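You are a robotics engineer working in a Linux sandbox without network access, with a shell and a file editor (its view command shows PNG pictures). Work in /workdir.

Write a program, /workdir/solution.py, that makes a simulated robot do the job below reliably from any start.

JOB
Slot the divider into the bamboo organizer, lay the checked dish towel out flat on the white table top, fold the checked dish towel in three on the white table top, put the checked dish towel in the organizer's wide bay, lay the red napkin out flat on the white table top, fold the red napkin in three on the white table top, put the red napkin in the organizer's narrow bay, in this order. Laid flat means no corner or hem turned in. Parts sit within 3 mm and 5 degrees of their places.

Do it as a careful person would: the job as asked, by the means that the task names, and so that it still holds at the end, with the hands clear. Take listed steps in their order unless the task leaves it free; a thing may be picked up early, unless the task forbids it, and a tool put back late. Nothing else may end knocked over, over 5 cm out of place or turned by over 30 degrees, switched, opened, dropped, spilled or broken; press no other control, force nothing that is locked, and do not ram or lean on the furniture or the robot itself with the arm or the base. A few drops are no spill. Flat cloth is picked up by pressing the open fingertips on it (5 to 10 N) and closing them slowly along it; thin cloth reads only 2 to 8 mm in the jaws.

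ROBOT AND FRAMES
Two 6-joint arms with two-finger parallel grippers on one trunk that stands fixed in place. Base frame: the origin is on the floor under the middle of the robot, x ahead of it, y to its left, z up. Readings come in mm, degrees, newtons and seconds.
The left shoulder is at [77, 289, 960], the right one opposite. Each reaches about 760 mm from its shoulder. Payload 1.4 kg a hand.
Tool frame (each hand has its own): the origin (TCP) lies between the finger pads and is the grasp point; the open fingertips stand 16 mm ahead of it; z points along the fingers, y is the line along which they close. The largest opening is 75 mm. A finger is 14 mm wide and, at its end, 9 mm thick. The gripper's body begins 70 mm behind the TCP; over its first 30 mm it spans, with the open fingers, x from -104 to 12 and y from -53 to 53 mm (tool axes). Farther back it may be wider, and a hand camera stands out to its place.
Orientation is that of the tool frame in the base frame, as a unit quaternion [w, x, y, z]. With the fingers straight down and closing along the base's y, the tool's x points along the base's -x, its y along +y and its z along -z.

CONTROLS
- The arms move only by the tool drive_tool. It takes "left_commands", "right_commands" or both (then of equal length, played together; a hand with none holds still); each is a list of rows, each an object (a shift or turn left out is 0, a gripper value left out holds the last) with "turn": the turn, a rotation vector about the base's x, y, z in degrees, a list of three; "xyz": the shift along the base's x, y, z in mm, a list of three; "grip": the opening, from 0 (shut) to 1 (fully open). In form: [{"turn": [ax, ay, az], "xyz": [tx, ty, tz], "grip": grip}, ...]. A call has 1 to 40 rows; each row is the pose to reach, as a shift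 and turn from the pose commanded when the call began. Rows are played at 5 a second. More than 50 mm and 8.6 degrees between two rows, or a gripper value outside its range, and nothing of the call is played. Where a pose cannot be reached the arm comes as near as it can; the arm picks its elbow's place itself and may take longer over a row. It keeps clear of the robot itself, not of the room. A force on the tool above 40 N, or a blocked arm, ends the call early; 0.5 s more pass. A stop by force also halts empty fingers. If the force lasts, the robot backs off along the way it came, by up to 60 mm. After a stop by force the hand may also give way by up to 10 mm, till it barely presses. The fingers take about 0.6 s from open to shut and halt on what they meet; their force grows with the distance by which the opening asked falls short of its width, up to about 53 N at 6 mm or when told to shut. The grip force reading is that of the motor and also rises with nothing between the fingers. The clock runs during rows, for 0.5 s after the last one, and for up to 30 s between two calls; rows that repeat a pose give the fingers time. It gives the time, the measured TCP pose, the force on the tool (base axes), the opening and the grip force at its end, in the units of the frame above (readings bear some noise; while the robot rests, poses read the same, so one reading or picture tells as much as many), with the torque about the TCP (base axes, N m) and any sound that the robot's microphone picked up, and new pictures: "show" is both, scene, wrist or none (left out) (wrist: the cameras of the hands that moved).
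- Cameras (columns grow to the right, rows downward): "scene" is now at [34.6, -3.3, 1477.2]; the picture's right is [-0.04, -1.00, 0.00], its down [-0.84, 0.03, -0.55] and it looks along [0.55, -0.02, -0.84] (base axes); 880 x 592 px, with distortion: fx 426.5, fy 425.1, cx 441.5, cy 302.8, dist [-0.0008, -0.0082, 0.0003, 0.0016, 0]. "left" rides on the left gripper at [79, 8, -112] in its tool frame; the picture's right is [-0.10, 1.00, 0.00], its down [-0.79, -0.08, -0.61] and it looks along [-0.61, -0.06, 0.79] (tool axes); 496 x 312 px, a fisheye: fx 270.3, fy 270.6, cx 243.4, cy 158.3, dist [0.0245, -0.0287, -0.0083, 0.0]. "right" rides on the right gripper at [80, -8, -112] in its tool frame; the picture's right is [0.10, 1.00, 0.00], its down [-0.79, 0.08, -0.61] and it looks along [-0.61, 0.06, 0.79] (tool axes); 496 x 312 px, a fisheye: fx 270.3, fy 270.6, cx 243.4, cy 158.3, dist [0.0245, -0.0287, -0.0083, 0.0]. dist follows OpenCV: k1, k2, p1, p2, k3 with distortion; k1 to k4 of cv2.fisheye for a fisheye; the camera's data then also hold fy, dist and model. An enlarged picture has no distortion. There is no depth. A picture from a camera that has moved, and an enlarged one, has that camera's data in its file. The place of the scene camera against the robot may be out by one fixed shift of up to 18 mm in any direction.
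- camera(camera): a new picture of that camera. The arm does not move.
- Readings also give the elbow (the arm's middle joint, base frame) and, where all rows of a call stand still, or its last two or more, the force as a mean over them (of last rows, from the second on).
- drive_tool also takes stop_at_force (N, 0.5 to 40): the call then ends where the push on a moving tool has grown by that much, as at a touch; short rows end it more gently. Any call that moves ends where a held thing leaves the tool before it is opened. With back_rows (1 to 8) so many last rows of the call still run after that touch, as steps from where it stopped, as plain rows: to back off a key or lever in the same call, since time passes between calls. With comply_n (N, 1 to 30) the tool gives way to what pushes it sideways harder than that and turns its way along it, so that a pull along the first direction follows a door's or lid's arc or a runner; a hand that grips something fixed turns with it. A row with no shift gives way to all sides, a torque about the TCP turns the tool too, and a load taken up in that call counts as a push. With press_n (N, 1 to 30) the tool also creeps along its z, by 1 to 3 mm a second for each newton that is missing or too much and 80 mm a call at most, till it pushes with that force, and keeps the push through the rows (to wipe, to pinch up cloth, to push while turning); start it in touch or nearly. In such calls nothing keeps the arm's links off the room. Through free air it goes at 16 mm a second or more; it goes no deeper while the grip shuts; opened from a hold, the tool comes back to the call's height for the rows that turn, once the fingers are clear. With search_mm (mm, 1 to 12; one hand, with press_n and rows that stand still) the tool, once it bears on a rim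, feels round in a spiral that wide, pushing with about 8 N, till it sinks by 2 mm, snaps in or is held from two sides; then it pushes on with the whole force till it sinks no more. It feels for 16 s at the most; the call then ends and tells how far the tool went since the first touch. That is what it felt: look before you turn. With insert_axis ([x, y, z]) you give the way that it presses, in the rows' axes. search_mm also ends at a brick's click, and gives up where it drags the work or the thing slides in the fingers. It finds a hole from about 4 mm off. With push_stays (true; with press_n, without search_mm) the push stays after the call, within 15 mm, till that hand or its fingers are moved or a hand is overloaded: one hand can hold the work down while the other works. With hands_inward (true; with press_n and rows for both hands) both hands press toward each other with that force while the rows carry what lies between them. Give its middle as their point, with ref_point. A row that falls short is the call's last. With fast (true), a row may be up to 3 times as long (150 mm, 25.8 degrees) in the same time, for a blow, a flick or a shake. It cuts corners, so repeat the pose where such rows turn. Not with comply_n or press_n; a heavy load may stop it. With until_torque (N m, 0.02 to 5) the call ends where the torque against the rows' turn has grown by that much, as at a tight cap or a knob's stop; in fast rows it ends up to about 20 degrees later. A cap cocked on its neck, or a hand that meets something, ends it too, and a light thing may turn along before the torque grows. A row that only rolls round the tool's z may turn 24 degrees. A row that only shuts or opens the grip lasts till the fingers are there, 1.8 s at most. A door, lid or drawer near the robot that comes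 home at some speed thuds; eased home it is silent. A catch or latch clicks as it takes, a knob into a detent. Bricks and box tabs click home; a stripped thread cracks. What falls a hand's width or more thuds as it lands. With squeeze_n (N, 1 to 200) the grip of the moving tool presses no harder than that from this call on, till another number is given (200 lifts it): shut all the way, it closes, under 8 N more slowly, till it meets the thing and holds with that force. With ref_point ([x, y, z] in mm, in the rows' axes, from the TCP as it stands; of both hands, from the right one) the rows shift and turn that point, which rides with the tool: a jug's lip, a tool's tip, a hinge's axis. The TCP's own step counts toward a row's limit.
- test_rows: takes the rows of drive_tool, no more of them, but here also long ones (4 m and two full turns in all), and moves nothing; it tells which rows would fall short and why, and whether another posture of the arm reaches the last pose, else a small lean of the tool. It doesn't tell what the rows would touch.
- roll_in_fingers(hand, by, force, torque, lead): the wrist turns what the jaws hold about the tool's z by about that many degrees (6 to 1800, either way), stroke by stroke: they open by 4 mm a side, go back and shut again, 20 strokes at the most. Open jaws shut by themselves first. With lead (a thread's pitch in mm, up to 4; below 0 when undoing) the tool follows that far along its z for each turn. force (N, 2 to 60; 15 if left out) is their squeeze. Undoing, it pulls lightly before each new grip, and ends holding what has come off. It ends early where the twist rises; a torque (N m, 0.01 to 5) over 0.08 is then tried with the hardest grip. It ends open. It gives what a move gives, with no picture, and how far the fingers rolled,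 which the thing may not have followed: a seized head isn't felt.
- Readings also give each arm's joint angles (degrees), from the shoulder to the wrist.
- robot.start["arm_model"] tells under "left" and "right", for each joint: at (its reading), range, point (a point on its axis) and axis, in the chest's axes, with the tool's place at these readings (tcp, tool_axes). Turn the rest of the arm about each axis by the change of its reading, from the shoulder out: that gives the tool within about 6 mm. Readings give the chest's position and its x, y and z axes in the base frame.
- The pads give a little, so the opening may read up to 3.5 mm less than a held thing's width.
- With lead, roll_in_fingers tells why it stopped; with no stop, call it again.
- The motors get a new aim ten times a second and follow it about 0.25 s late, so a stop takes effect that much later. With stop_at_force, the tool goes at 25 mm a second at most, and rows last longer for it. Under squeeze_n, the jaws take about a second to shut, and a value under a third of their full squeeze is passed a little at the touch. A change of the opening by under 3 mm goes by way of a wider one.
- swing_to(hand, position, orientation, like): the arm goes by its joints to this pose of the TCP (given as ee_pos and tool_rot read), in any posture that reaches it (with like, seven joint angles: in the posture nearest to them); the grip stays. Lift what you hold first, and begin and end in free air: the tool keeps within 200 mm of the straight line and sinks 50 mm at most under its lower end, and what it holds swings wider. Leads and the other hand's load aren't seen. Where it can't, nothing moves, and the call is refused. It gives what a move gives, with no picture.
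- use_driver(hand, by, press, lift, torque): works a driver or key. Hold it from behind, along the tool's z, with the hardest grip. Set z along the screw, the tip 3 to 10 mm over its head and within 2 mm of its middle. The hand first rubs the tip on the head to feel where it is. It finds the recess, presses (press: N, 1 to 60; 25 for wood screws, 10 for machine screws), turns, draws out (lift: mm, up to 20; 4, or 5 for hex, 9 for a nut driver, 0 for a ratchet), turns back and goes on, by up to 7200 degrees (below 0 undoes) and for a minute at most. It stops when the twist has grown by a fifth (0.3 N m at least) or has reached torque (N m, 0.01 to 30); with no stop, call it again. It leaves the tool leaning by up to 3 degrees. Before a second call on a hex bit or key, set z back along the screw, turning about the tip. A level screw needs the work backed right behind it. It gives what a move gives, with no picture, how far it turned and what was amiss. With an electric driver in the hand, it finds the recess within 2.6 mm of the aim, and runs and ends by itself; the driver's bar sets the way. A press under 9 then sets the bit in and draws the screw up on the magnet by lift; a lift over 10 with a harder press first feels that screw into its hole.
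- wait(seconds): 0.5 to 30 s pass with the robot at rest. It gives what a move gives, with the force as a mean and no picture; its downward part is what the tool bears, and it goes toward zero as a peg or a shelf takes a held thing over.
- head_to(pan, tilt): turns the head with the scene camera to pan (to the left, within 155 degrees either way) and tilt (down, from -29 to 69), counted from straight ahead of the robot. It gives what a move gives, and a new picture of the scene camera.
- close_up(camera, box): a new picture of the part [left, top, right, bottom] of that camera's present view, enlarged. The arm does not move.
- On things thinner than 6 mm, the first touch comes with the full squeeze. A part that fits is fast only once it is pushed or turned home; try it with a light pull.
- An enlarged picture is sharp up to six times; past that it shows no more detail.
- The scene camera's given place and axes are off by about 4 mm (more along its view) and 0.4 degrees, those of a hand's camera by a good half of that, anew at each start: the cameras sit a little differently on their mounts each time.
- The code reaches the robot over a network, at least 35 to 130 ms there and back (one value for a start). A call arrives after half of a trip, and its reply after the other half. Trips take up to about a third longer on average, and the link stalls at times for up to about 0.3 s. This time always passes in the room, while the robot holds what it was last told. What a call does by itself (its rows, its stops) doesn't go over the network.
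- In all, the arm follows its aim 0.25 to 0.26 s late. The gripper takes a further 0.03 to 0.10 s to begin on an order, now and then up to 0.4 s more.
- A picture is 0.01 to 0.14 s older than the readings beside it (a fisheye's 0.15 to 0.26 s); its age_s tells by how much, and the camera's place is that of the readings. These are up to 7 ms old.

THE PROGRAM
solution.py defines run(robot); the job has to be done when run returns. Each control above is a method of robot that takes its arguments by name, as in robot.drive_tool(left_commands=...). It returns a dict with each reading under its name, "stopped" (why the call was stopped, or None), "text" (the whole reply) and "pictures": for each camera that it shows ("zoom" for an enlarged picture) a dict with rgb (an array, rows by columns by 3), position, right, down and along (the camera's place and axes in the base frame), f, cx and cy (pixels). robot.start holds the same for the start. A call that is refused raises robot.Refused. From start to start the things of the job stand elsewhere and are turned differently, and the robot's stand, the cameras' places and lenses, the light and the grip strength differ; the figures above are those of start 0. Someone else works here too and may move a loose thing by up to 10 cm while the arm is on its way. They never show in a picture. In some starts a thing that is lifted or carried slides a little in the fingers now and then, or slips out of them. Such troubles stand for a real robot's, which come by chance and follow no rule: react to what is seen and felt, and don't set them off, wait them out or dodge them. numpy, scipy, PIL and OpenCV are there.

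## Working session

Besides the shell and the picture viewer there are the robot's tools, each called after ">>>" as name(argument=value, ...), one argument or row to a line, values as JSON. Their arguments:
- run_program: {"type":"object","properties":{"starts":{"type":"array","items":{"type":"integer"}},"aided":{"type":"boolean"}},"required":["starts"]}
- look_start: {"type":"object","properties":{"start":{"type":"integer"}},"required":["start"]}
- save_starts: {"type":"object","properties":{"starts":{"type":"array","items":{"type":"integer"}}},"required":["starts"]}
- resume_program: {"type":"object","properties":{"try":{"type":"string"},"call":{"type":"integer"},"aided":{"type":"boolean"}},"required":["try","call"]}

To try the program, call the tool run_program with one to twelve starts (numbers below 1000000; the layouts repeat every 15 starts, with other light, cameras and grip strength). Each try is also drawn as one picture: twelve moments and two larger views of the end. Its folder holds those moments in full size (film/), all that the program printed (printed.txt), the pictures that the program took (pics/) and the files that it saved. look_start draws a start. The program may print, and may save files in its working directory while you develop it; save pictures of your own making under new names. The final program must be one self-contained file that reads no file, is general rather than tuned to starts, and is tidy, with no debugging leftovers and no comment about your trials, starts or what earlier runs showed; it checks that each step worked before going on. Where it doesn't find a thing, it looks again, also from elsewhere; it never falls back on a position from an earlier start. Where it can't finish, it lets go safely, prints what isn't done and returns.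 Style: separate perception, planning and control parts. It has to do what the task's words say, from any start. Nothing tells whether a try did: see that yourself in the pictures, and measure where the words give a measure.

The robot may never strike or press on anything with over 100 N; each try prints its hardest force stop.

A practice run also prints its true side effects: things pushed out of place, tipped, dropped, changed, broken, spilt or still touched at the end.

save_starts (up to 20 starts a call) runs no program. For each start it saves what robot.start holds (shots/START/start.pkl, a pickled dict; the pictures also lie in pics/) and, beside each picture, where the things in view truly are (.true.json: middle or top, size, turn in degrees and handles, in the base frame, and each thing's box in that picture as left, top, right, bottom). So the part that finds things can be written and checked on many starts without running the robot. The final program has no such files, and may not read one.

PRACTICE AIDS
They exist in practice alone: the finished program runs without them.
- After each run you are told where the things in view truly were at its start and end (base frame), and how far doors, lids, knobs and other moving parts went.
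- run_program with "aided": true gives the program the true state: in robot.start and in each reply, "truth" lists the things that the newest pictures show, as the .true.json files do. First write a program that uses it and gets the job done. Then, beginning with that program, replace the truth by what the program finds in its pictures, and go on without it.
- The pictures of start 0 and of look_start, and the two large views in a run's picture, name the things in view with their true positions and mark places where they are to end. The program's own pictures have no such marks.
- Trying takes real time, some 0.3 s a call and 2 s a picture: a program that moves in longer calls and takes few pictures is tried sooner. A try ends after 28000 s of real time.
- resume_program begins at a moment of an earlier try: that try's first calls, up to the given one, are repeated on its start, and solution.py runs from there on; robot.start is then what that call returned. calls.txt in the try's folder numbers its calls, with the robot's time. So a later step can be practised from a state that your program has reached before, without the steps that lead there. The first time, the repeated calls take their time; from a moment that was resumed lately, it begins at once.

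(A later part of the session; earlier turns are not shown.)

```bash
cd /workdir; ls; wc -l src/*.py; cat dev/mk.sh; cat dev/y9.py; cat dev/y6.py
```

```text
__pycache__
dev
pics
runs
shots
solution.py
src
src_old1
start0
  231 src/a_base.py
  501 src/b_see.py
  317 src/c_plan.py
  207 src/d_ctl.py
  133 src/e_look.py
  115 src/f_div.py
  142 src/g_cloth.py
 1646 total
#!/bin/bash
# solution.py = src parts + the given dev files
cd /workdir; cat src/[a-z]_*.py > solution.py; for f in "$@"; do cat dev/$f >> solution.py; done; python3 -m py_compile solution.py && date
@guarded
def run(robot):
    S=restore(robot,'/workdir/runs/043_start31/s0.pkl'); flatten(S,NAPKIN)
def ready(robot):
    S=Station(robot); S.search(S.survey); calibrate(S,'right'); calibrate(S,'left'); d,S.rest=S.search(S.find_divider); return S
@guarded
def run(robot):
    S=ready(robot); A=S.arms; keep(S,'s0')
    for cloth in (TOWEL,NAPKIN):
        seen=flatten(S,cloth); keep(S,'flat'+cloth.name[0]); fold_in_three(S,seen); seen=S.search(S.find_cloth,cloth,6); keep(S,'fold'+cloth.name[0])
        stow(S,seen); A.park(); zoom(S,'done',(320,-480),(680,-160)); log(truth(cloth.name)); keep(S,'in'+cloth.name[0])
```

```bash
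cd /workdir; cat src/c_plan.py
```

```text
# ---------------------------------------------------------------------------------------------
# Planning
# ---------------------------------------------------------------------------------------------

JOINT_MARGIN = 10.0
SLIDE_INSET, HEM_INSET, STRETCH, HEEL, TRAIL = 15.5, 7.0, 4.5, 5.0, 8.0
PLEAT_WIDTH, PLEAT_INSET, FOLD_LEAN = 56.0, 13.0, 28.0
OVERHANG, BITE = 18.0, 29.0


def leant_apart(ways, gap=22.0):
    """The waypoints with each hand leant to its own side just as far as the arms need to pass each other."""
    def leant(poses, lean):
        return {hand: pose.turned([1, 0, 0], -SIDE[hand] * lean) for hand, pose in poses.items()}

    if len(ways) < 2:
        return ways
    steps = [dict(zip(ways, poses)) for poses in zip(*ways.values())]
    leans = [next((lean for lean in range(0, 24, 3) if arm_gap(
        {hand: within_reach(hand, pose) for hand, pose in leant(poses, lean).items()}) > gap), 24) for poses in steps]
    steps = [leant(poses, lean) for poses, lean in zip(steps, ndimage.maximum_filter1d(leans, 3))]
    return {hand: [poses[hand] for poses in steps] for hand in ways}


def exits(poses):
    """Ways up from these poses and out to the hands' own sides, the plainest first."""
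    for rise, aside in product((80.0, 35.0), (0.0, 90.0)):
        ways = {}
        for hand, pose in poses.items():
            top = pose.shifted(UP * rise)
            out = at_height(heading(azimuth(hand, pose.tip) + 90 * SIDE[hand]), 0.3) * aside
            ways[hand] = [top, top.shifted(out)]
        yield leant_apart(ways)


def clearance(pose, opening, obstacles):
    return min([box.distance(hand_points(pose, opening)).min() for box in obstacles], default=99.0)


def home_sheet(cloth, organizer, rest, front):
    """Where a cloth is to lie flat: beside the organizer, between the table's front edge and the divider's rest."""
    near = np.clip(rest.corners()[:, 0].min() - 18 - cloth.width, front + 8, front + 25)
    middle = organizer.corners()[:, 1].max() + 41 + TOWEL.length / 2 + (TOWEL.length - cloth.length) / 4
    return Sheet(np.array([near + cloth.width / 2, middle]), 0.0, cloth.width, cloth.length)


def slide_way(hand, places, level, obstacles):
    """The hand's poses with its fingertips at these places, for as far as it can follow them."""
    def fits(pose):
        return (joint_room(hand, pose) >= JOINT_MARGIN and pose.rot[2, 2] < -np.cos(np.radians(37))
                and clearance(pose, 0, obstacles) > 5)

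    def pose_at(place, twist):
        pose = within_reach(hand, Pose(at_height(place, level), pointing(azimuth(hand, place) + twist, 12)), JOINT_MARGIN + 2)
        return pose.shifted(at_height(HEEL * unit(pose.rot[:2, 2]), 0))

    return max((list(takewhile(fits, (pose_at(place, twist) for place in places))) for twist in (0, 45, -45, 90, -90)), key=len)


def side_by_side(ways):
    """The ways brought to one length and leant apart; None where the arms cannot follow them together."""
    count = max(len(way) for way in ways.values())
    ways = leant_apart({hand: way + way[-1:] * (count - len(way)) for hand, way in ways.items()}, 30)
    apart = len(ways) == 1 or all(arm_gap(dict(zip(ways, poses))) > 25 for poses in zip(*ways.values()))
    return ways if apart and all(joint_room(hand, pose) > JOINT_MARGIN / 2 for hand in ways for pose in ways[hand]) else None


def spans(corners):
    return norm(corners[:, None] - corners)


def disorder(corners, goal):
    """How far four corners are from lying spread out at those of the goal."""
    return np.clip(spans(goal) - spans(corners), 0, None).sum() / 2 + 0.4 * norm(corners - goal).sum()


def dragged(corners, shifts, goal):
    """Where the corners come to lie when some are shifted and draw the others after them."""
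    corners, lengths = corners.copy(), spans(goal)
    for _ in range(8):
        for i, shift in shifts.items():
            corners[i] += shift / 8
        for i, j in permutations(range(4), 2):
            if i not in shifts and norm(corners[i] - corners[j]) > lengths[i, j]:
                corners[i] = corners[j] + unit(corners[i] - corners[j]) * lengths[i, j]
    return corners


def plan_slides(sighting, home, level, obstacles, front, tried):
    """The ways on which fingertips draw one or two corners home so as to spread the cloth most, or None.

    `tried` counts how often each choice of corners has been used in vain.
    """
    outward = [unit(ahead * home.ahead + across * home.across) for ahead, across in Sheet.SIGNS]
    corners = [sighting.corner_toward(heading(bearing(way) + sighting.turned())) for way in outward]
    points, goal, ways = np.array([corner.point for corner in corners]), home.corners(), {}
    for hand, i in product(SIDE, range(4)):
        start = sighting.inset(corners[i].point, -corners[i].outward, SLIDE_INSET)
        end = goal[i] + np.sqrt(2) * (STRETCH - SLIDE_INSET) * outward[i]
        if start[0] > front + 8:
            ways[hand, i] = slide_way(hand, np.linspace(start, end, 11), level, obstacles)

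    def worth(keys):
        shifts = {i: (goal[i] - points[i]) * (len(ways[hand, i]) - 1) / 10 for hand, i in keys}
        doubt = sum(max(corners[i].flaw - 1.2, 0) * min(norm(shift), 100) / 2 for i, shift in shifts.items())
        strain = np.mean([norm(ways[key][0].tip - FOOT[key[0]]) for key in keys]) / 150
        return (4 * len(keys) - disorder(dragged(points, shifts, goal), goal) - doubt - strain
                - 15 * tried[frozenset(shifts)])

    singles = [key for key in ways if ways[key]]
    pairs = [(a, b) for a, b in combinations(singles, 2) if a[0] != b[0] and norm(points[a[1]] - points[b[1]]) > 100]
    for keys in sorted([(key,) for key in singles] + pairs, key=worth, reverse=True):
        chosen = side_by_side({key[0]: ways[key] for key in keys})
        if chosen:
            tried[frozenset(i for _, i in keys)] += 1
            return chosen
    return None


def plan_edge_hang(sighting, home, level, obstacles, front):
    """Ways on which fingertips push most of the cloth over the table's edge and draw it home again, or None."""
    sheet, ways, behind, inside = sighting.sheet, {}, 60.0, 24.0
    for hand, side in SIDE.items():
        start = sighting.inset(sheet.point(sheet.depth / 2 - behind, side * sheet.span / 2), -side * sheet.across, inside)
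        back = home.point(home.depth / 2 - behind + TRAIL, side * (home.span / 2 - inside + 2))
        out = [front + 24, back[1]]
        places = np.vstack([np.linspace(start, out, 7), np.linspace(out, back, 7)[1:]])
        ways[hand] = slide_way(hand, places, level, obstacles)
        if len(ways[hand]) < len(places):
            return None
    return side_by_side(ways)


def plan_stretch(sighting, level, obstacles, end):
    """Ways on which fingertips on the very side hems draw the near (-1) or far (1) end of the cloth apart, or None."""
    sheet, ways = sighting.sheet, {}
    for hand, side in SIDE.items():
        start = sighting.inset(sheet.point(end * (sheet.depth / 2 - 22), side * sheet.span / 2), -side * sheet.across, HEM_INSET)
        apart = side * ((sighting.cloth.length - sheet.span) / 2 + TRAIL) * sheet.across
        ways[hand] = slide_way(hand, np.linspace(start, start + apart, 3), level, obstacles)
    return side_by_side(ways) if all(ways.values()) else None


@dataclass
class Pinch:
    """Open fingertips come down about `spot` and close along `inward`; with `scoop`, the inner one stands still."""
    hand: str
    spot: np.ndarray
    inward: np.ndarray
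    yaw: float
    pitch: float
    width: float = PLEAT_WIDTH
    scoop: bool = False
    cost: float = 0.0

    def pose(self, height, roll=0.0):
        """The hand over the spot; a positive roll lowers the inner fingertip."""
        return Pose(at_height(self.spot, height), pointing(self.yaw, self.pitch, -roll * np.sign(
            heading(self.yaw + 90) @ self.inward)))


def pinch_options(hand, spot, facing, level, obstacles, slant=30.0, best_pitch=28.0, inward=None, **shape):
    """The ways in which a hand that faces about this bearing can pinch at a spot, the easiest first."""
    options = []
    for skew, pitch in product(np.arange(-slant, slant + 1, 15.0), np.arange(2.0, 38.5, 6.0)):
        closing = heading(facing + skew + 90)
        closing *= 1 if inward is None else np.sign(closing @ inward)
        pinch = Pinch(hand, np.asarray(spot, float), closing, facing + skew, pitch, **shape)
        pose = pinch.pose(level)
        if min(joint_room(hand, pose), joint_room(hand, pinch.pose(level + 25))) < JOINT_MARGIN or stand_room(pose) < 6:
            continue
        room = clearance(pose, pinch.width, obstacles)
        if room > 3:
            pinch.cost = (skew / 15) ** 2 + ((pitch - best_pitch) / 25) ** 2 + max(12 - room, 0) / 12
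            options.append(pinch)
    return sorted(options, key=lambda pinch: pinch.cost)


def best_pair(options, level):
    """One pinch for each hand, such that the arms keep well apart; gives the cost and the pinches."""
    balls = {hand: [arm_balls(hand, pinch.pose(level + 10)) for pinch in options[hand]] for hand in SIDE}
    best = np.inf, None
    for (left, left_balls), (right, right_balls) in product(*(zip(options[hand], balls[hand]) for hand in SIDE)):
        if left.cost + right.cost < best[0]:
            gap = gap_between(left_balls, right_balls)
            cost = left.cost + right.cost + (max(28 - gap, 0) / 15) ** 2
            if gap > 16 and cost < best[0]:
                best = cost, {"left": left, "right": right}
    return best


def plan_crease_hold(sighting, level, obstacles):
    """Pinches at both ends of the crease a third of the way in from the cloth's left hem, or None."""
    sheet = sighting.sheet
    spots = [sighting.inset(sheet.point(end * sheet.depth / 2, sheet.span / 6), -end * sheet.ahead, PLEAT_INSET) + 3 * sheet.ahead
             for end in (-1, 1)]
    pairs = [best_pair({hand: pinch_options(hand, spot, sheet.yaw, level, obstacles) for hand, spot in zip(SIDE, order)}, level)
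             for order in permutations(spots)]
    return min(pairs, key=lambda pair: pair[0])[1]


def fold_arc(panel):
    """Places (to the left, up, lean) through which the held crease rises by a panel and goes over onto the right hem.

    The rise draws the right hem some way after it, which keeps the end of the arc within reach.
    """
    height, fold = panel - 3, 10 - 0.28 * panel
    rise = [(0.0, 30.0, 6.0), (10.0, height, 14.0)]
    over = [(fold, height, 18.0), (fold - 0.5 * height, 0.87 * height, 22.0),
            (fold - 0.87 * (height - 8), 0.5 * height, 26.0), (fold - height + 8, 13.0, FOLD_LEAN)]
    return rise, over


def carrying(pinches, sheet, places, level):
    """The hands' ways with the cloth taut between them, through places counted from the pinches.

    The hands lean to the right by up to the given angle, as far as their reach and the other arm allow.
    """
    middle = np.mean([pinch.spot for pinch in pinches.values()], axis=0)
    ways = {hand: [] for hand in pinches}
    for aside, up, most in places:
        poses = {hand: pinch.pose(level + up).shifted(at_height(aside * sheet.across + 2 * unit(pinch.spot - middle), 0))
                 for hand, pinch in pinches.items()}
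        for hand in ("right", "left"):
            choice = [poses[hand].turned(at_height(sheet.ahead, 0), lean) for lean in np.arange(most, -30.0, -3.0)]
            poses[hand] = max(choice, key=lambda pose: 5 * min(joint_room(hand, pose), JOINT_MARGIN)
                              + (hand == "left") * min(arm_gap({**poses, hand: pose}), 32))
            ways[hand].append(poses[hand])
    return ways


def plan_overhang(sighting, level, obstacles, front):
    """The way on which the right fingertips square the folded strip and draw its end out over the table's edge, or None."""
    sheet, behind = sighting.sheet, 55.0
    start = sighting.inset(sheet.point(-sheet.depth / 2, 0), sheet.ahead, 0) + behind * sheet.ahead
    end = [front - OVERHANG - TRAIL + behind, sheet.centre[1]]
    way = slide_way("right", np.linspace(start, end, 3), level, obstacles)
    if len(way) < 3:
        return None
    return {"right": [Pose(pose.tip, way[0].turned(UP, -sheet.yaw * i / 2).rot) for i, pose in enumerate(way)]}


def scooping(edge):
    """Poses and openings by which the near finger dips below the table's edge, comes up under the strip and clamps it."""
    poses, widths = [], []
    for ahead, up, width, roll in ((-31, 45, 75, 25), (-31, -19, 75, 25), (-9, -21, 75, 31), (-5, -9, 45, 31),
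                                   (-1, 4, 18, 31), (6, 9, 0, 31)):
        rot = pointing(90, 0, -roll)
        poses.append(Pose(edge + [ahead, 0, up] - rot[:, 1] * width / 2, rot))
        widths.append(width)
    return poses, widths


def stowing_ways(edge, cloth, bay, level):
    """Lift the strip by its end, brush its tail over the bay's near wall, and lay it down in the bay."""
    def holding(point, yaw, least_roll):
        choice = [Pose(point, pointing(yaw + across, 0, -roll)) for across in (90, 82) for roll in np.arange(least_roll, 60.0, 2.0)]
        return next((pose for pose in choice if joint_room("right", pose) > JOINT_MARGIN), choice[0])

    def in_line(ahead, height, least_roll):
        return holding(at_height(bay.point(ahead, 0), level + height), bay.yaw, least_roll)

    hanging, wall, end = cloth.width - BITE, -bay.depth / 2, cloth.width / 2 - BITE + 4
    rising = [holding(edge + [ahead, 0, height], 0, 31) for ahead, height in ((10, 0.3 * hanging), (60, hanging + 20))]
    crossing = [holding(edge + [50, -30, hanging + 75], 0, 31), in_line(wall - 20, hanging + 75, 24),
                in_line(wall - 45, hanging + 60, 20), in_line(wall - 45, hanging + 8, 16)]
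    laying = [in_line(wall + 60, 0.85 * hanging, 16), in_line(wall + 140, 0.45 * hanging, 0), in_line(end - 25, 30, 0), in_line(end, 20, 0)]
    return rising, crossing, laying


@dataclass
class DividerGrasp:
    """The open hand at the divider's top edge, the shut hand, and the divider as it then stands."""
    open_pose: Pose
    shut_pose: Pose
    divider: Box


def plan_divider_grasp(divider):
    """Grip the top edge near its middle; where the arm must lean across the divider, this tips toward the hand."""
    along = divider.rot[:, 0] * np.sign(divider.rot[1, 0])
    away, yaw = np.cross(along, UP), bearing(along)
    leans = [turn(-along, lean) for lean in range(0, 58, 2)]
    best = np.inf, None
    for pitch, offset in product((28.0, 20.0), (0.0, 12.0, 24.0)):
        rot, top = pointing(yaw, pitch), divider.point([0, 0, DIVIDER_SIZE[2] / 2]) - along * offset
        hinge = top - away * REST_SIZE[1] / 2 - UP * (DIVIDER_SIZE[2] + REST_FLOOR)
        opened = [Pose(top - lean @ (13 * UP + 10 * (lean @ away)[2] * away), lean @ rot) for lean in leans]
        shut = [Pose(hinge + lean @ (top - 23 * UP - hinge), lean @ rot) for lean in leans]
        first, second = (next((i for i, pose in enumerate(poses) if joint_room("right", pose) > 5), np.inf)
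                         for poses in (opened, shut))
        if first + second + offset / 10 < best[0]:
            tipped = Box(hinge + leans[second] @ (divider.centre - hinge), leans[second] @ turn(UP, yaw), DIVIDER_SIZE)
            best = first + second + offset / 10, DividerGrasp(opened[first], shut[second], tipped)
    return best[1]


def leading_end(seat, gap, depth, tilt=3.0):
    """The tilted divider with its near, lower corner `gap` from the near wall and `depth` under the rim."""
    corner = DIVIDER_SIZE * [-0.5, 0, -0.5]
    return seat.moved([gap + ORGANIZER_WALL - ORGANIZER_SIZE[0] / 2, 0, corner[2] + RIM - depth], pitch=-tilt).moved(-corner)


class Carried:
    """A box in a hand."""

    def __init__(self, pose, box):
        self.offset, self.rot, self.size = (box.centre - pose.tip) @ pose.rot, pose.rot.T @ box.rot, box.size

    def box(self, pose):
        return Box(pose.tip + pose.rot @ self.offset, pose.rot @ self.rot, self.size)

    def pose(self, box):
        rot = box.rot @ self.rot.T
        return Pose(box.centre - rot @ self.offset, rot)
```

```bash
cd /workdir; cat src/a_base.py src/d_ctl.py
```

```text
"""Slot the divider into the organizer, then flatten, fold in three and stow the towel and the napkin.

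Parts: geometry, the arm model, perception, planning, control, and the job that ties them together.
Lengths are in mm, angles in degrees, forces in newtons, all in the base frame.
"""
import re
from collections import Counter
from dataclasses import dataclass, replace
from itertools import combinations, permutations, product, takewhile

import cv2
import numpy as np
from scipy import ndimage, optimize
from scipy.spatial.transform import Rotation

SIDE = {"left": 1.0, "right": -1.0}
OTHER = {"left": "right", "right": "left"}
UP = np.array([0.0, 0.0, 1.0])


class Setback(Exception):
    """A step did not work; the caller may look again and retry."""


# ---------------------------------------------------------------------------------------------
# Geometry
# ---------------------------------------------------------------------------------------------

def norm(v):
    return np.linalg.norm(v, axis=-1)


def unit(v):
    v = np.asarray(v, float)
    return v / np.maximum(norm(v), 1e-9)[..., None]


def heading(angle):
    """The level unit vector (x, y) with this bearing."""
    return np.array([np.cos(np.radians(angle)), np.sin(np.radians(angle))])


def bearing(v):
    return np.degrees(np.arctan2(v[1], v[0]))


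def wrap(angle, period=360.0):
    return (angle + period / 2) % period - period / 2


def leftward(v):
    return np.array([-v[1], v[0]])


def at_height(xy, z):
    return np.array([xy[0], xy[1], z], float)


def turn(axis, angle):
    return Rotation.from_rotvec(unit(axis) * angle, degrees=True).as_matrix()


def turn_between(start, end):
    """The rotation vector that takes one orientation to another."""
    return Rotation.from_matrix(end @ start.T).as_rotvec(degrees=True)


# ---------------------------------------------------------------------------------------------
# Arm model
# ---------------------------------------------------------------------------------------------

FINGER_REACH = 16.0
FULL_OPENING = 75.0
FOOT = {hand: np.array([60.0, 300.0 * side, 960.0]) for hand, side in SIDE.items()}
SHOULDER_OFFSET, UPPER_ARM, FOREARM, FOREARM_KINK, WRIST_LINK = 20.0, 264.0, 252.3, 13.8, 74.1
STAND_FRONT, STAND_TOP = 172.0, 850.0
WRIST_TO_TCP = np.array([44.0, 0.0, 166.3])
JOINT_LOW = np.array([-148.0, -88.0, 28.0, -88.0, 2.0, -118.0])
JOINT_HIGH = np.array([173.0, 118.0, 175.0, 84.0, 178.0, 118.0])
# Balls (x, y, z, radius in the tool frame) that cover the fingers, the gripper and its camera.
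HAND_BALLS = np.array([
    [0, 0, 0, 18], [-8, 0, -32, 32], [-20, 25, -78, 36], [-20, -25, -78, 36], [-72, 22, -85, 36],
    [-72, -22, -85, 36], [-44, 0, -128, 38], [35, 0, -105, 18], [82, 0, -114, 22]], float)
# A finger's outline: height over the tip, reach toward the tool's -x, thickness.
FINGER_OUTLINE = np.array([[0, 7, 4], [10, 15, 6], [20, 23, 8], [30, 32, 12], [40, 41, 16], [48, 49, 20],
                           [55, 60, 23], [62, 77, 26], [68, 100, 28]], float)


@dataclass
class Pose:
    """A hand's fingertip point and tool orientation."""
    tip: np.ndarray
    rot: np.ndarray

    @property
    def tcp(self):
        return self.tip - FINGER_REACH * self.rot[:, 2]

    def shifted(self, shift):
        return Pose(self.tip + shift, self.rot)

    def turned(self, axis, angle):
        return Pose(self.tip, turn(axis, angle) @ self.rot)

    def toward(self, other, share):
        part = Rotation.from_rotvec(turn_between(self.rot, other.rot) * share, degrees=True)
        return Pose(self.tip + (other.tip - self.tip) * share, part.as_matrix() @ self.rot)


def pointing(yaw=0.0, pitch=0.0, roll=0.0):
    """Fingers down, facing `yaw`; `pitch` swings them that way and `roll` to its left."""
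    facing = Rotation.from_euler("ZXY", [yaw, roll, -pitch], degrees=True)
    return facing.as_matrix() @ np.diag([-1.0, 1.0, -1.0])


def azimuth(hand, point):
    return bearing(np.asarray(point)[:2] - FOOT[hand][:2])


def posture(hand, pose):
    """Joint angles and link points for a pose, or None where the arm is too short."""
    wrist = pose.tcp - pose.rot @ WRIST_TO_TCP
    swing = azimuth(hand, wrist)
    out, across = at_height(heading(swing), 0), at_height(heading(swing + 90), 0)
    fingers = pose.rot[:, 2]
    dip = np.arctan2(fingers @ out, fingers[2]) % (2 * np.pi)
    along = np.sin(dip) * out + np.cos(dip) * UP
    front = np.sin(dip) * UP - np.cos(dip) * out
    shoulder, knuckle = FOOT[hand] + SHOULDER_OFFSET * out, wrist - WRIST_LINK * along
    span = knuckle - shoulder
    cosine = (span @ span - UPPER_ARM ** 2 - FOREARM ** 2) / (2 * UPPER_ARM * FOREARM)
    if abs(cosine) > 1:
        return None
    bend = np.arccos(cosine)
    lift = np.arctan2(span @ out, span[2]) - np.arctan2(FOREARM * np.sin(bend), UPPER_ARM + FOREARM * cosine)
    elbow = shoulder + UPPER_ARM * (np.sin(lift) * out + np.cos(lift) * UP)
    angles = np.degrees([0, lift, bend, dip - lift - bend, np.arccos(np.clip(fingers @ across, -1, 1)),
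                         np.arctan2(pose.rot[:, 1] @ front, -pose.rot[:, 0] @ front)])
    angles += [-SIDE[hand] * swing, 0, FOREARM_KINK, -FOREARM_KINK, 0, 0]
    over = np.cos(lift + bend) * -out + np.sin(lift + bend) * UP
    return angles, (shoulder, elbow, elbow + 55 * over, knuckle, wrist, front)


def joint_room(hand, pose):
    """Degrees left to the nearest joint limit; negative where the pose is out of reach."""
    found = posture(hand, pose)
    return -99.0 if found is None else min((found[0] - JOINT_LOW).min(), (JOINT_HIGH - found[0]).min())


def stand_room(pose):
    """How far the hand's camera keeps from the crossbar of the robot's stand."""
    x, _, z = pose.tcp + pose.rot @ HAND_BALLS[-1, :3]
    return max(x - STAND_FRONT, z - STAND_TOP) - HAND_BALLS[-1, 3]


def within_reach(hand, pose, room=3.0):
    """The pose with the fingers leant just as far as the stand and the arm's length need."""
    for _ in range(30):
        if stand_room(pose) > 3:
            break
        pose = pose.turned([0, 1, 0], 1.0)
    axis = at_height(heading(azimuth(hand, pose.tip) - 90), 0)
    for lean in np.arange(0.0, 80.0, 1.5):
        leant = pose.turned(axis, lean)
        if joint_room(hand, leant) >= room:
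            return leant
    return pose


def hand_balls(pose):
    return np.c_[pose.tcp + HAND_BALLS[:, :3] @ pose.rot.T, HAND_BALLS[:, 3]]


def hand_points(pose, opening):
    """Points on the outline of the fingers and on the camera's underside."""
    points = [[x, way * (opening / 2 + thickness), -height] for height, reach, thickness in FINGER_OUTLINE
              for x in (7, -reach / 2, -reach) for way in (-1, 1)]
    points += [[x, y, z] for x, z in ((82, -122), (99, -139)) for y in (-22, 22)]
    return pose.tip + np.array(points) @ pose.rot.T


def arm_balls(hand, pose):
    """Balls (x, y, z, radius) that cover the whole arm."""
    found = posture(hand, pose)
    if found is None:
        return hand_balls(pose)
    shoulder, elbow, crest, knuckle, wrist, front = found[1]
    links = [(shoulder, elbow, 46, 6), (crest, knuckle, 46, 6), (wrist, wrist + 72 * front, 36, 3)]
    balls = [np.c_[np.linspace(a, b, count), np.full(count, radius)] for a, b, radius, count in links]
    return np.vstack(balls + [hand_balls(pose)])


def gap_between(first, second):
    """The least distance between two sets of balls."""
    return (norm(first[:, None, :3] - second[None, :, :3]) - first[:, None, 3] - second[None, :, 3]).min()


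def arm_gap(poses):
    return gap_between(*(arm_balls(hand, poses[hand]) for hand in SIDE))


class ArmErrors:
    """How a hand's true pose, in the frame that the scene camera measures in, differs from its reading.

    The model is an offset for each joint, a shift of the whole arm and a shift of the hand.
    """
    SPREAD = np.array([0.5, 0.15, 0.15, 3.0, 2.5, 4.0, 10.0, 10.0, 10.0, 0.4, 0.4, 0.4])

    def __init__(self, hand):
        self.hand = hand
        self.values = np.zeros(len(self.SPREAD))
        self.trim = np.zeros(3)
        self.camera = np.zeros(3)

    def effects(self, pose):
        """The shift and turn of the fingertips for a unit of each model value."""
        shoulder, elbow, _, knuckle, wrist, front = posture(self.hand, within_reach(self.hand, pose, -20))[1]
        across = at_height(heading(azimuth(self.hand, wrist) + 90), 0)
        joints = [(FOOT[self.hand], UP), (shoulder, across), (elbow, across), (knuckle, across),
                  (wrist, front), (wrist, pose.rot[:, 2])]
        turning = [np.r_[np.radians(np.cross(axis, pose.tip - point)), axis] for point, axis in joints]
        return np.c_[np.transpose(turning), np.eye(6, 3), np.eye(6, 3) @ pose.rot]

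    def correct(self, pose, sign=1.0):
        """The true pose for a reading; with sign -1, the reading for a true pose."""
        error = self.effects(pose) @ self.values + np.r_[self.trim, 0, 0, 0]
        return displaced(pose, sign * error)


def displaced(pose, error):
    return Pose(pose.tip + error[:3], Rotation.from_rotvec(error[3:], degrees=True).as_matrix() @ pose.rot)


# ---------------------------------------------------------------------------------------------
# Control
# ---------------------------------------------------------------------------------------------

FAST, CARRY, SLOW = 210.0, 120.0, 40.0
PRESS_GIVE = 1.8
ROWS_PER_SECOND, ROWS_PER_CALL, ROW_TURN = 5.0, 40, 7.5
PARKED = {hand: Pose(np.array([250.0, 400.0 * side, 1005.0]), pointing(25 * side, 5)) for hand, side in SIDE.items()}


class Arms:
    """Both arms, moved in true poses and kept clear of each other."""

    def __init__(self, robot):
        self.robot = robot
        self.state = dict(robot.start)
        self.settled = True
        self.errors = {hand: ArmErrors(hand) for hand in SIDE}

    def call(self, control, **arguments):
        try:
            reply = getattr(self.robot, control)(**arguments)
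        except self.robot.Refused as refusal:
            raise Setback(f"{control} was refused: {refusal}") from refusal
        self.state.update(reply)
        self.settled = control == "wait" or (self.settled and control != "drive_tool")
        return reply

    def reading(self, hand):
        w, x, y, z = self.state[hand + "_tool_rot"]
        rot = Rotation.from_quat([x, y, z, w]).as_matrix()
        return Pose(np.array(self.state[hand + "_ee_pos"]) + FINGER_REACH * rot[:, 2], rot)

    def pose(self, hand):
        return self.errors[hand].correct(self.reading(hand))

    def force(self, hand):
        return np.array(self.state[hand + "_wrist_force"], float)

    def opening(self, hand):
        return self.state[hand + "_opening"]

    def hand_picture(self, hand):
        """A picture from the hand's camera, taken once the hand is at rest."""
        if not self.settled:
            self.call("wait", seconds=0.8)
        data = self.call("camera", camera=hand)["pictures"][hand]
        return Picture(data).remount(self.reading(hand), self.pose(hand), self.errors[hand].camera)

    def aim(self, hand, pose):
        """The reading at which the hand truly stands at the pose, leant if reaching needs it."""
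        return within_reach(hand, self.errors[hand].correct(pose, -1), 4.0)

    def play(self, rows, grips=None, heed_slips=True, **options):
        """Drive through read poses, one a row; gives why it stopped early, or None.

        `grips` gives a hand one opening (mm), or one for each row.
        """
        count, first, origins = len(next(iter(rows.values()))), 0, None
        while first < count:
            origins, last, commands = origins or {hand: self.reading(hand) for hand in rows}, first + ROWS_PER_CALL, {}
            for hand, poses in rows.items():
                lines = [{"xyz": (pose.tcp - origins[hand].tcp).tolist(),
                          "turn": turn_between(origins[hand].rot, pose.rot).tolist()} for pose in poses[first:last]]
                if grips and hand in grips:
                    for line, width in zip(lines, np.broadcast_to(grips[hand], count)[first:]):
                        line["grip"] = float(width / FULL_OPENING)
                commands[hand + "_commands"] = lines
            reply = self.call("drive_tool", **commands, **options)
            if reply["stopped"] and (heed_slips or "left the tool" not in reply["stopped"]):
                return reply["stopped"]
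            short = re.search(r"(?:as far as the arm can:|stopped in) row (\d+)", reply["text"])
            first = first + int(short.group(1)) if short else min(last, count)
            origins = None if short else {hand: poses[first - 1] for hand, poses in rows.items()}
        return None

    def route(self, ways, speed):
        """Rows through the waypoints, at these speeds (mm/s) for the legs, eased in and out."""
        here = {hand: self.pose(hand) for hand in ways}
        track, clock = [{hand: self.reading(hand) for hand in ways}], [0.0]
        legs = len(next(iter(ways.values())))
        for leg, leg_speed in enumerate(np.broadcast_to(speed, legs)):
            goal = {hand: ways[hand][leg] for hand in ways}
            parts = 1 + int(max(max(norm(goal[h].tip - here[h].tip) / 25, norm(turn_between(here[h].rot, goal[h].rot)) / 8)
                                for h in ways))
            for part in range(1, parts + 1):
                last, step = track[-1], {h: self.aim(h, here[h].toward(goal[h], part / parts)) for h in ways}
                clock.append(clock[-1] + 1e-3 + max(
                    max(norm(step[h].tcp - last[h].tcp) * ROWS_PER_SECOND / leg_speed,
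                        norm(turn_between(last[h].rot, step[h].rot)) / ROW_TURN) for h in ways))
                track.append(step)
            here = goal
        count, paces = 0, np.zeros(0)
        while paces.sum() < clock[-1]:
            count += 1
            paces = np.minimum(1.0, 0.45 * np.minimum(np.arange(count) + 1, count - np.arange(count)))
        marks = np.interp(np.cumsum(paces) * clock[-1] / paces.sum(), clock, np.arange(len(clock)))
        firsts = np.minimum(marks.astype(int), len(track) - 2)
        return {h: [track[i][h].toward(track[i + 1][h], mark - i) for i, mark in zip(firsts, marks)] for h in ways}

    def keeps_apart(self, rows):
        standing = {hand: self.pose(hand) for hand in SIDE}
        least = min(10.0, arm_gap(standing) - 5)
        return all(arm_gap({**standing, **{h: self.errors[h].correct(pose) for h, pose in zip(rows, poses)}}) > least
                   for poses in zip(*rows.values()))

    def move(self, ways, speed=FAST, grips=None, hold=0, **options):
        """Move hands through lists of true poses; a Setback if they would meet or do not arrive."""
        rows = {hand: poses + poses[-1:] * hold for hand, poses in self.route(ways, speed).items()}
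        if not self.keeps_apart(rows):
            raise Setback("the arms would come too near each other")
        stopped = self.play(rows, grips, **options)
        if stopped and "left the tool" in stopped:
            raise Setback("the held thing slipped out")
        if stopped:
            raise Setback(stopped)
        if max(norm(self.reading(hand).tip - rows[hand][-1].tip) for hand in rows) > 50:
            raise Setback("a hand did not arrive")

    def shift(self, shifts, speed=SLOW, **options):
        self.move({hand: [self.pose(hand).shifted(shift)] for hand, shift in shifts.items()}, speed, **options)

    def stand(self, hands, rows, grips=None, **options):
        return self.play({hand: [self.reading(hand)] * rows for hand in hands}, grips, **options)

    def get_there(self, hands, choice, speed, **options):
        """Move along the first ways in `choice(hands)` on which the arms keep apart; else one hand after the other."""
        for group in [hands] + [[hand] for hand in hands if len(hands) > 1]:
            ways = next((ways for ways in choice(group) if self.keeps_apart(self.route(ways, speed))), None)
            if ways:
                self.move(ways, speed, **options)
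                if group != hands:
                    self.get_there([OTHER[group[0]]], choice, speed, **options)
                return
        raise Setback("the arms find no way past each other")

    def approach(self, goals, grips):
        """Come down on these poses from above."""
        def choice(hands):
            return ({hand: ways[hand][::-1] + [goals[hand]] for hand in hands} for ways in exits({h: goals[h] for h in hands}))

        self.get_there(list(goals), choice, [FAST, CARRY, CARRY], grips=grips, hold=1)

    def park(self):
        """Rise and draw back out of the scene camera's view."""
        def choice(hands):
            poses = {hand: self.pose(hand) for hand in hands}
            high = all(pose.tip[2] > PARKED[hand].tip[2] - 100 for hand, pose in poses.items())
            return ({hand: ways[hand] + [PARKED[hand]] for hand in hands}
                    for ways in [{hand: [pose, pose] for hand, pose in poses.items()}] * high + list(exits(poses)))

        away = [hand for hand in SIDE if norm(self.pose(hand).tip - PARKED[hand].tip) > 40]
        if away:
            self.get_there(away, choice, [CARRY, FAST, FAST])

    def touch_down(self, hands, press):
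        """Let the fingertips sink till they bear on what is below them with about `press` newtons."""
        for _ in range(5):
            before = {hand: self.reading(hand).tip[2] for hand in hands}
            self.press({hand: [self.reading(hand)] * 4 for hand in hands}, press)
            if all(before[h] - self.reading(h).tip[2] < 2 or self.force(h)[2] > max(0.8 * press, 5) for h in hands):
                return
        raise Setback("the fingers meet nothing below them")

    def press(self, rows, press, grips=None):
        """Play rows while the fingertips keep pressing down."""
        stopped = self.play(rows, grips, heed_slips=False, press_n=press, insert_axis=[0, 0, -1])
        if stopped:
            raise Setback(stopped)

    def slide(self, ways, press, speed=80.0):
        """Draw the fingertips, which rest at the ways' beginnings, along them with a light push."""
        offsets = {hand: self.pose(hand).tip - way[0].tip for hand, way in ways.items()}
        rows = self.route({hand: [pose.shifted(offsets[hand]) for pose in way[1:]] for hand, way in ways.items()}, speed)
        self.press({hand: poses + poses[-1:] * 2 for hand, poses in rows.items()}, press)
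        self.shift({hand: UP * 18 for hand in ways}, 60)

    def work_through(self, hand, poses, widths, rows=4):
        """Move a hand through these poses with an opening for each, in so many rows from one to the next."""
        shares = np.arange(1, rows + 1) / rows
        steps = [self.aim(hand, start.toward(end, share)) for start, end in zip(poses, poses[1:]) for share in shares]
        grips = [start + (end - start) * share for start, end in zip(widths, widths[1:]) for share in shares]
        stopped = self.play({hand: steps + steps[-1:] * 3}, {hand: grips + grips[-1:] * 3}, heed_slips=False)
        if stopped:
            raise Setback(stopped)

    def work_fingers(self, pinches, shares, press):
        """Open or shut the pressing fingers through these shares of their pinch's width."""
        rows = {}
        for hand, pinch in pinches.items():
            widths = pinch.width * np.asarray(shares)
            travel = pinch.scoop * (self.opening(hand) - widths) / 2 + 0.3 * np.arange(len(widths))
            rows[hand] = [self.reading(hand).shifted(at_height(pinch.inward * step, 0)) for step in travel]
        self.press(rows, press, {hand: pinch.width * np.asarray(shares) for hand, pinch in pinches.items()})

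    def gather(self, pinches, press):
        """Shut the open fingertips slowly along the cloth that they press on, and lift a little."""
        self.work_fingers(pinches, (0.8, 0.6, 0.4, 0.2, 0, 0), press)
        self.play(self.route({hand: [self.pose(hand).shifted(UP * 12)] for hand in pinches}, 30))

    def smooth_out(self, pinches, press=6.0):
        """Let go by undoing the pinch, which presses the gathered cloth flat again."""
        self.touch_down(pinches, press)
        self.work_fingers(pinches, (0.2, 0.4, 0.6, 0.8, 1, 1, 1), press)
        self.shift({hand: UP * 25 for hand in pinches}, 60)
```

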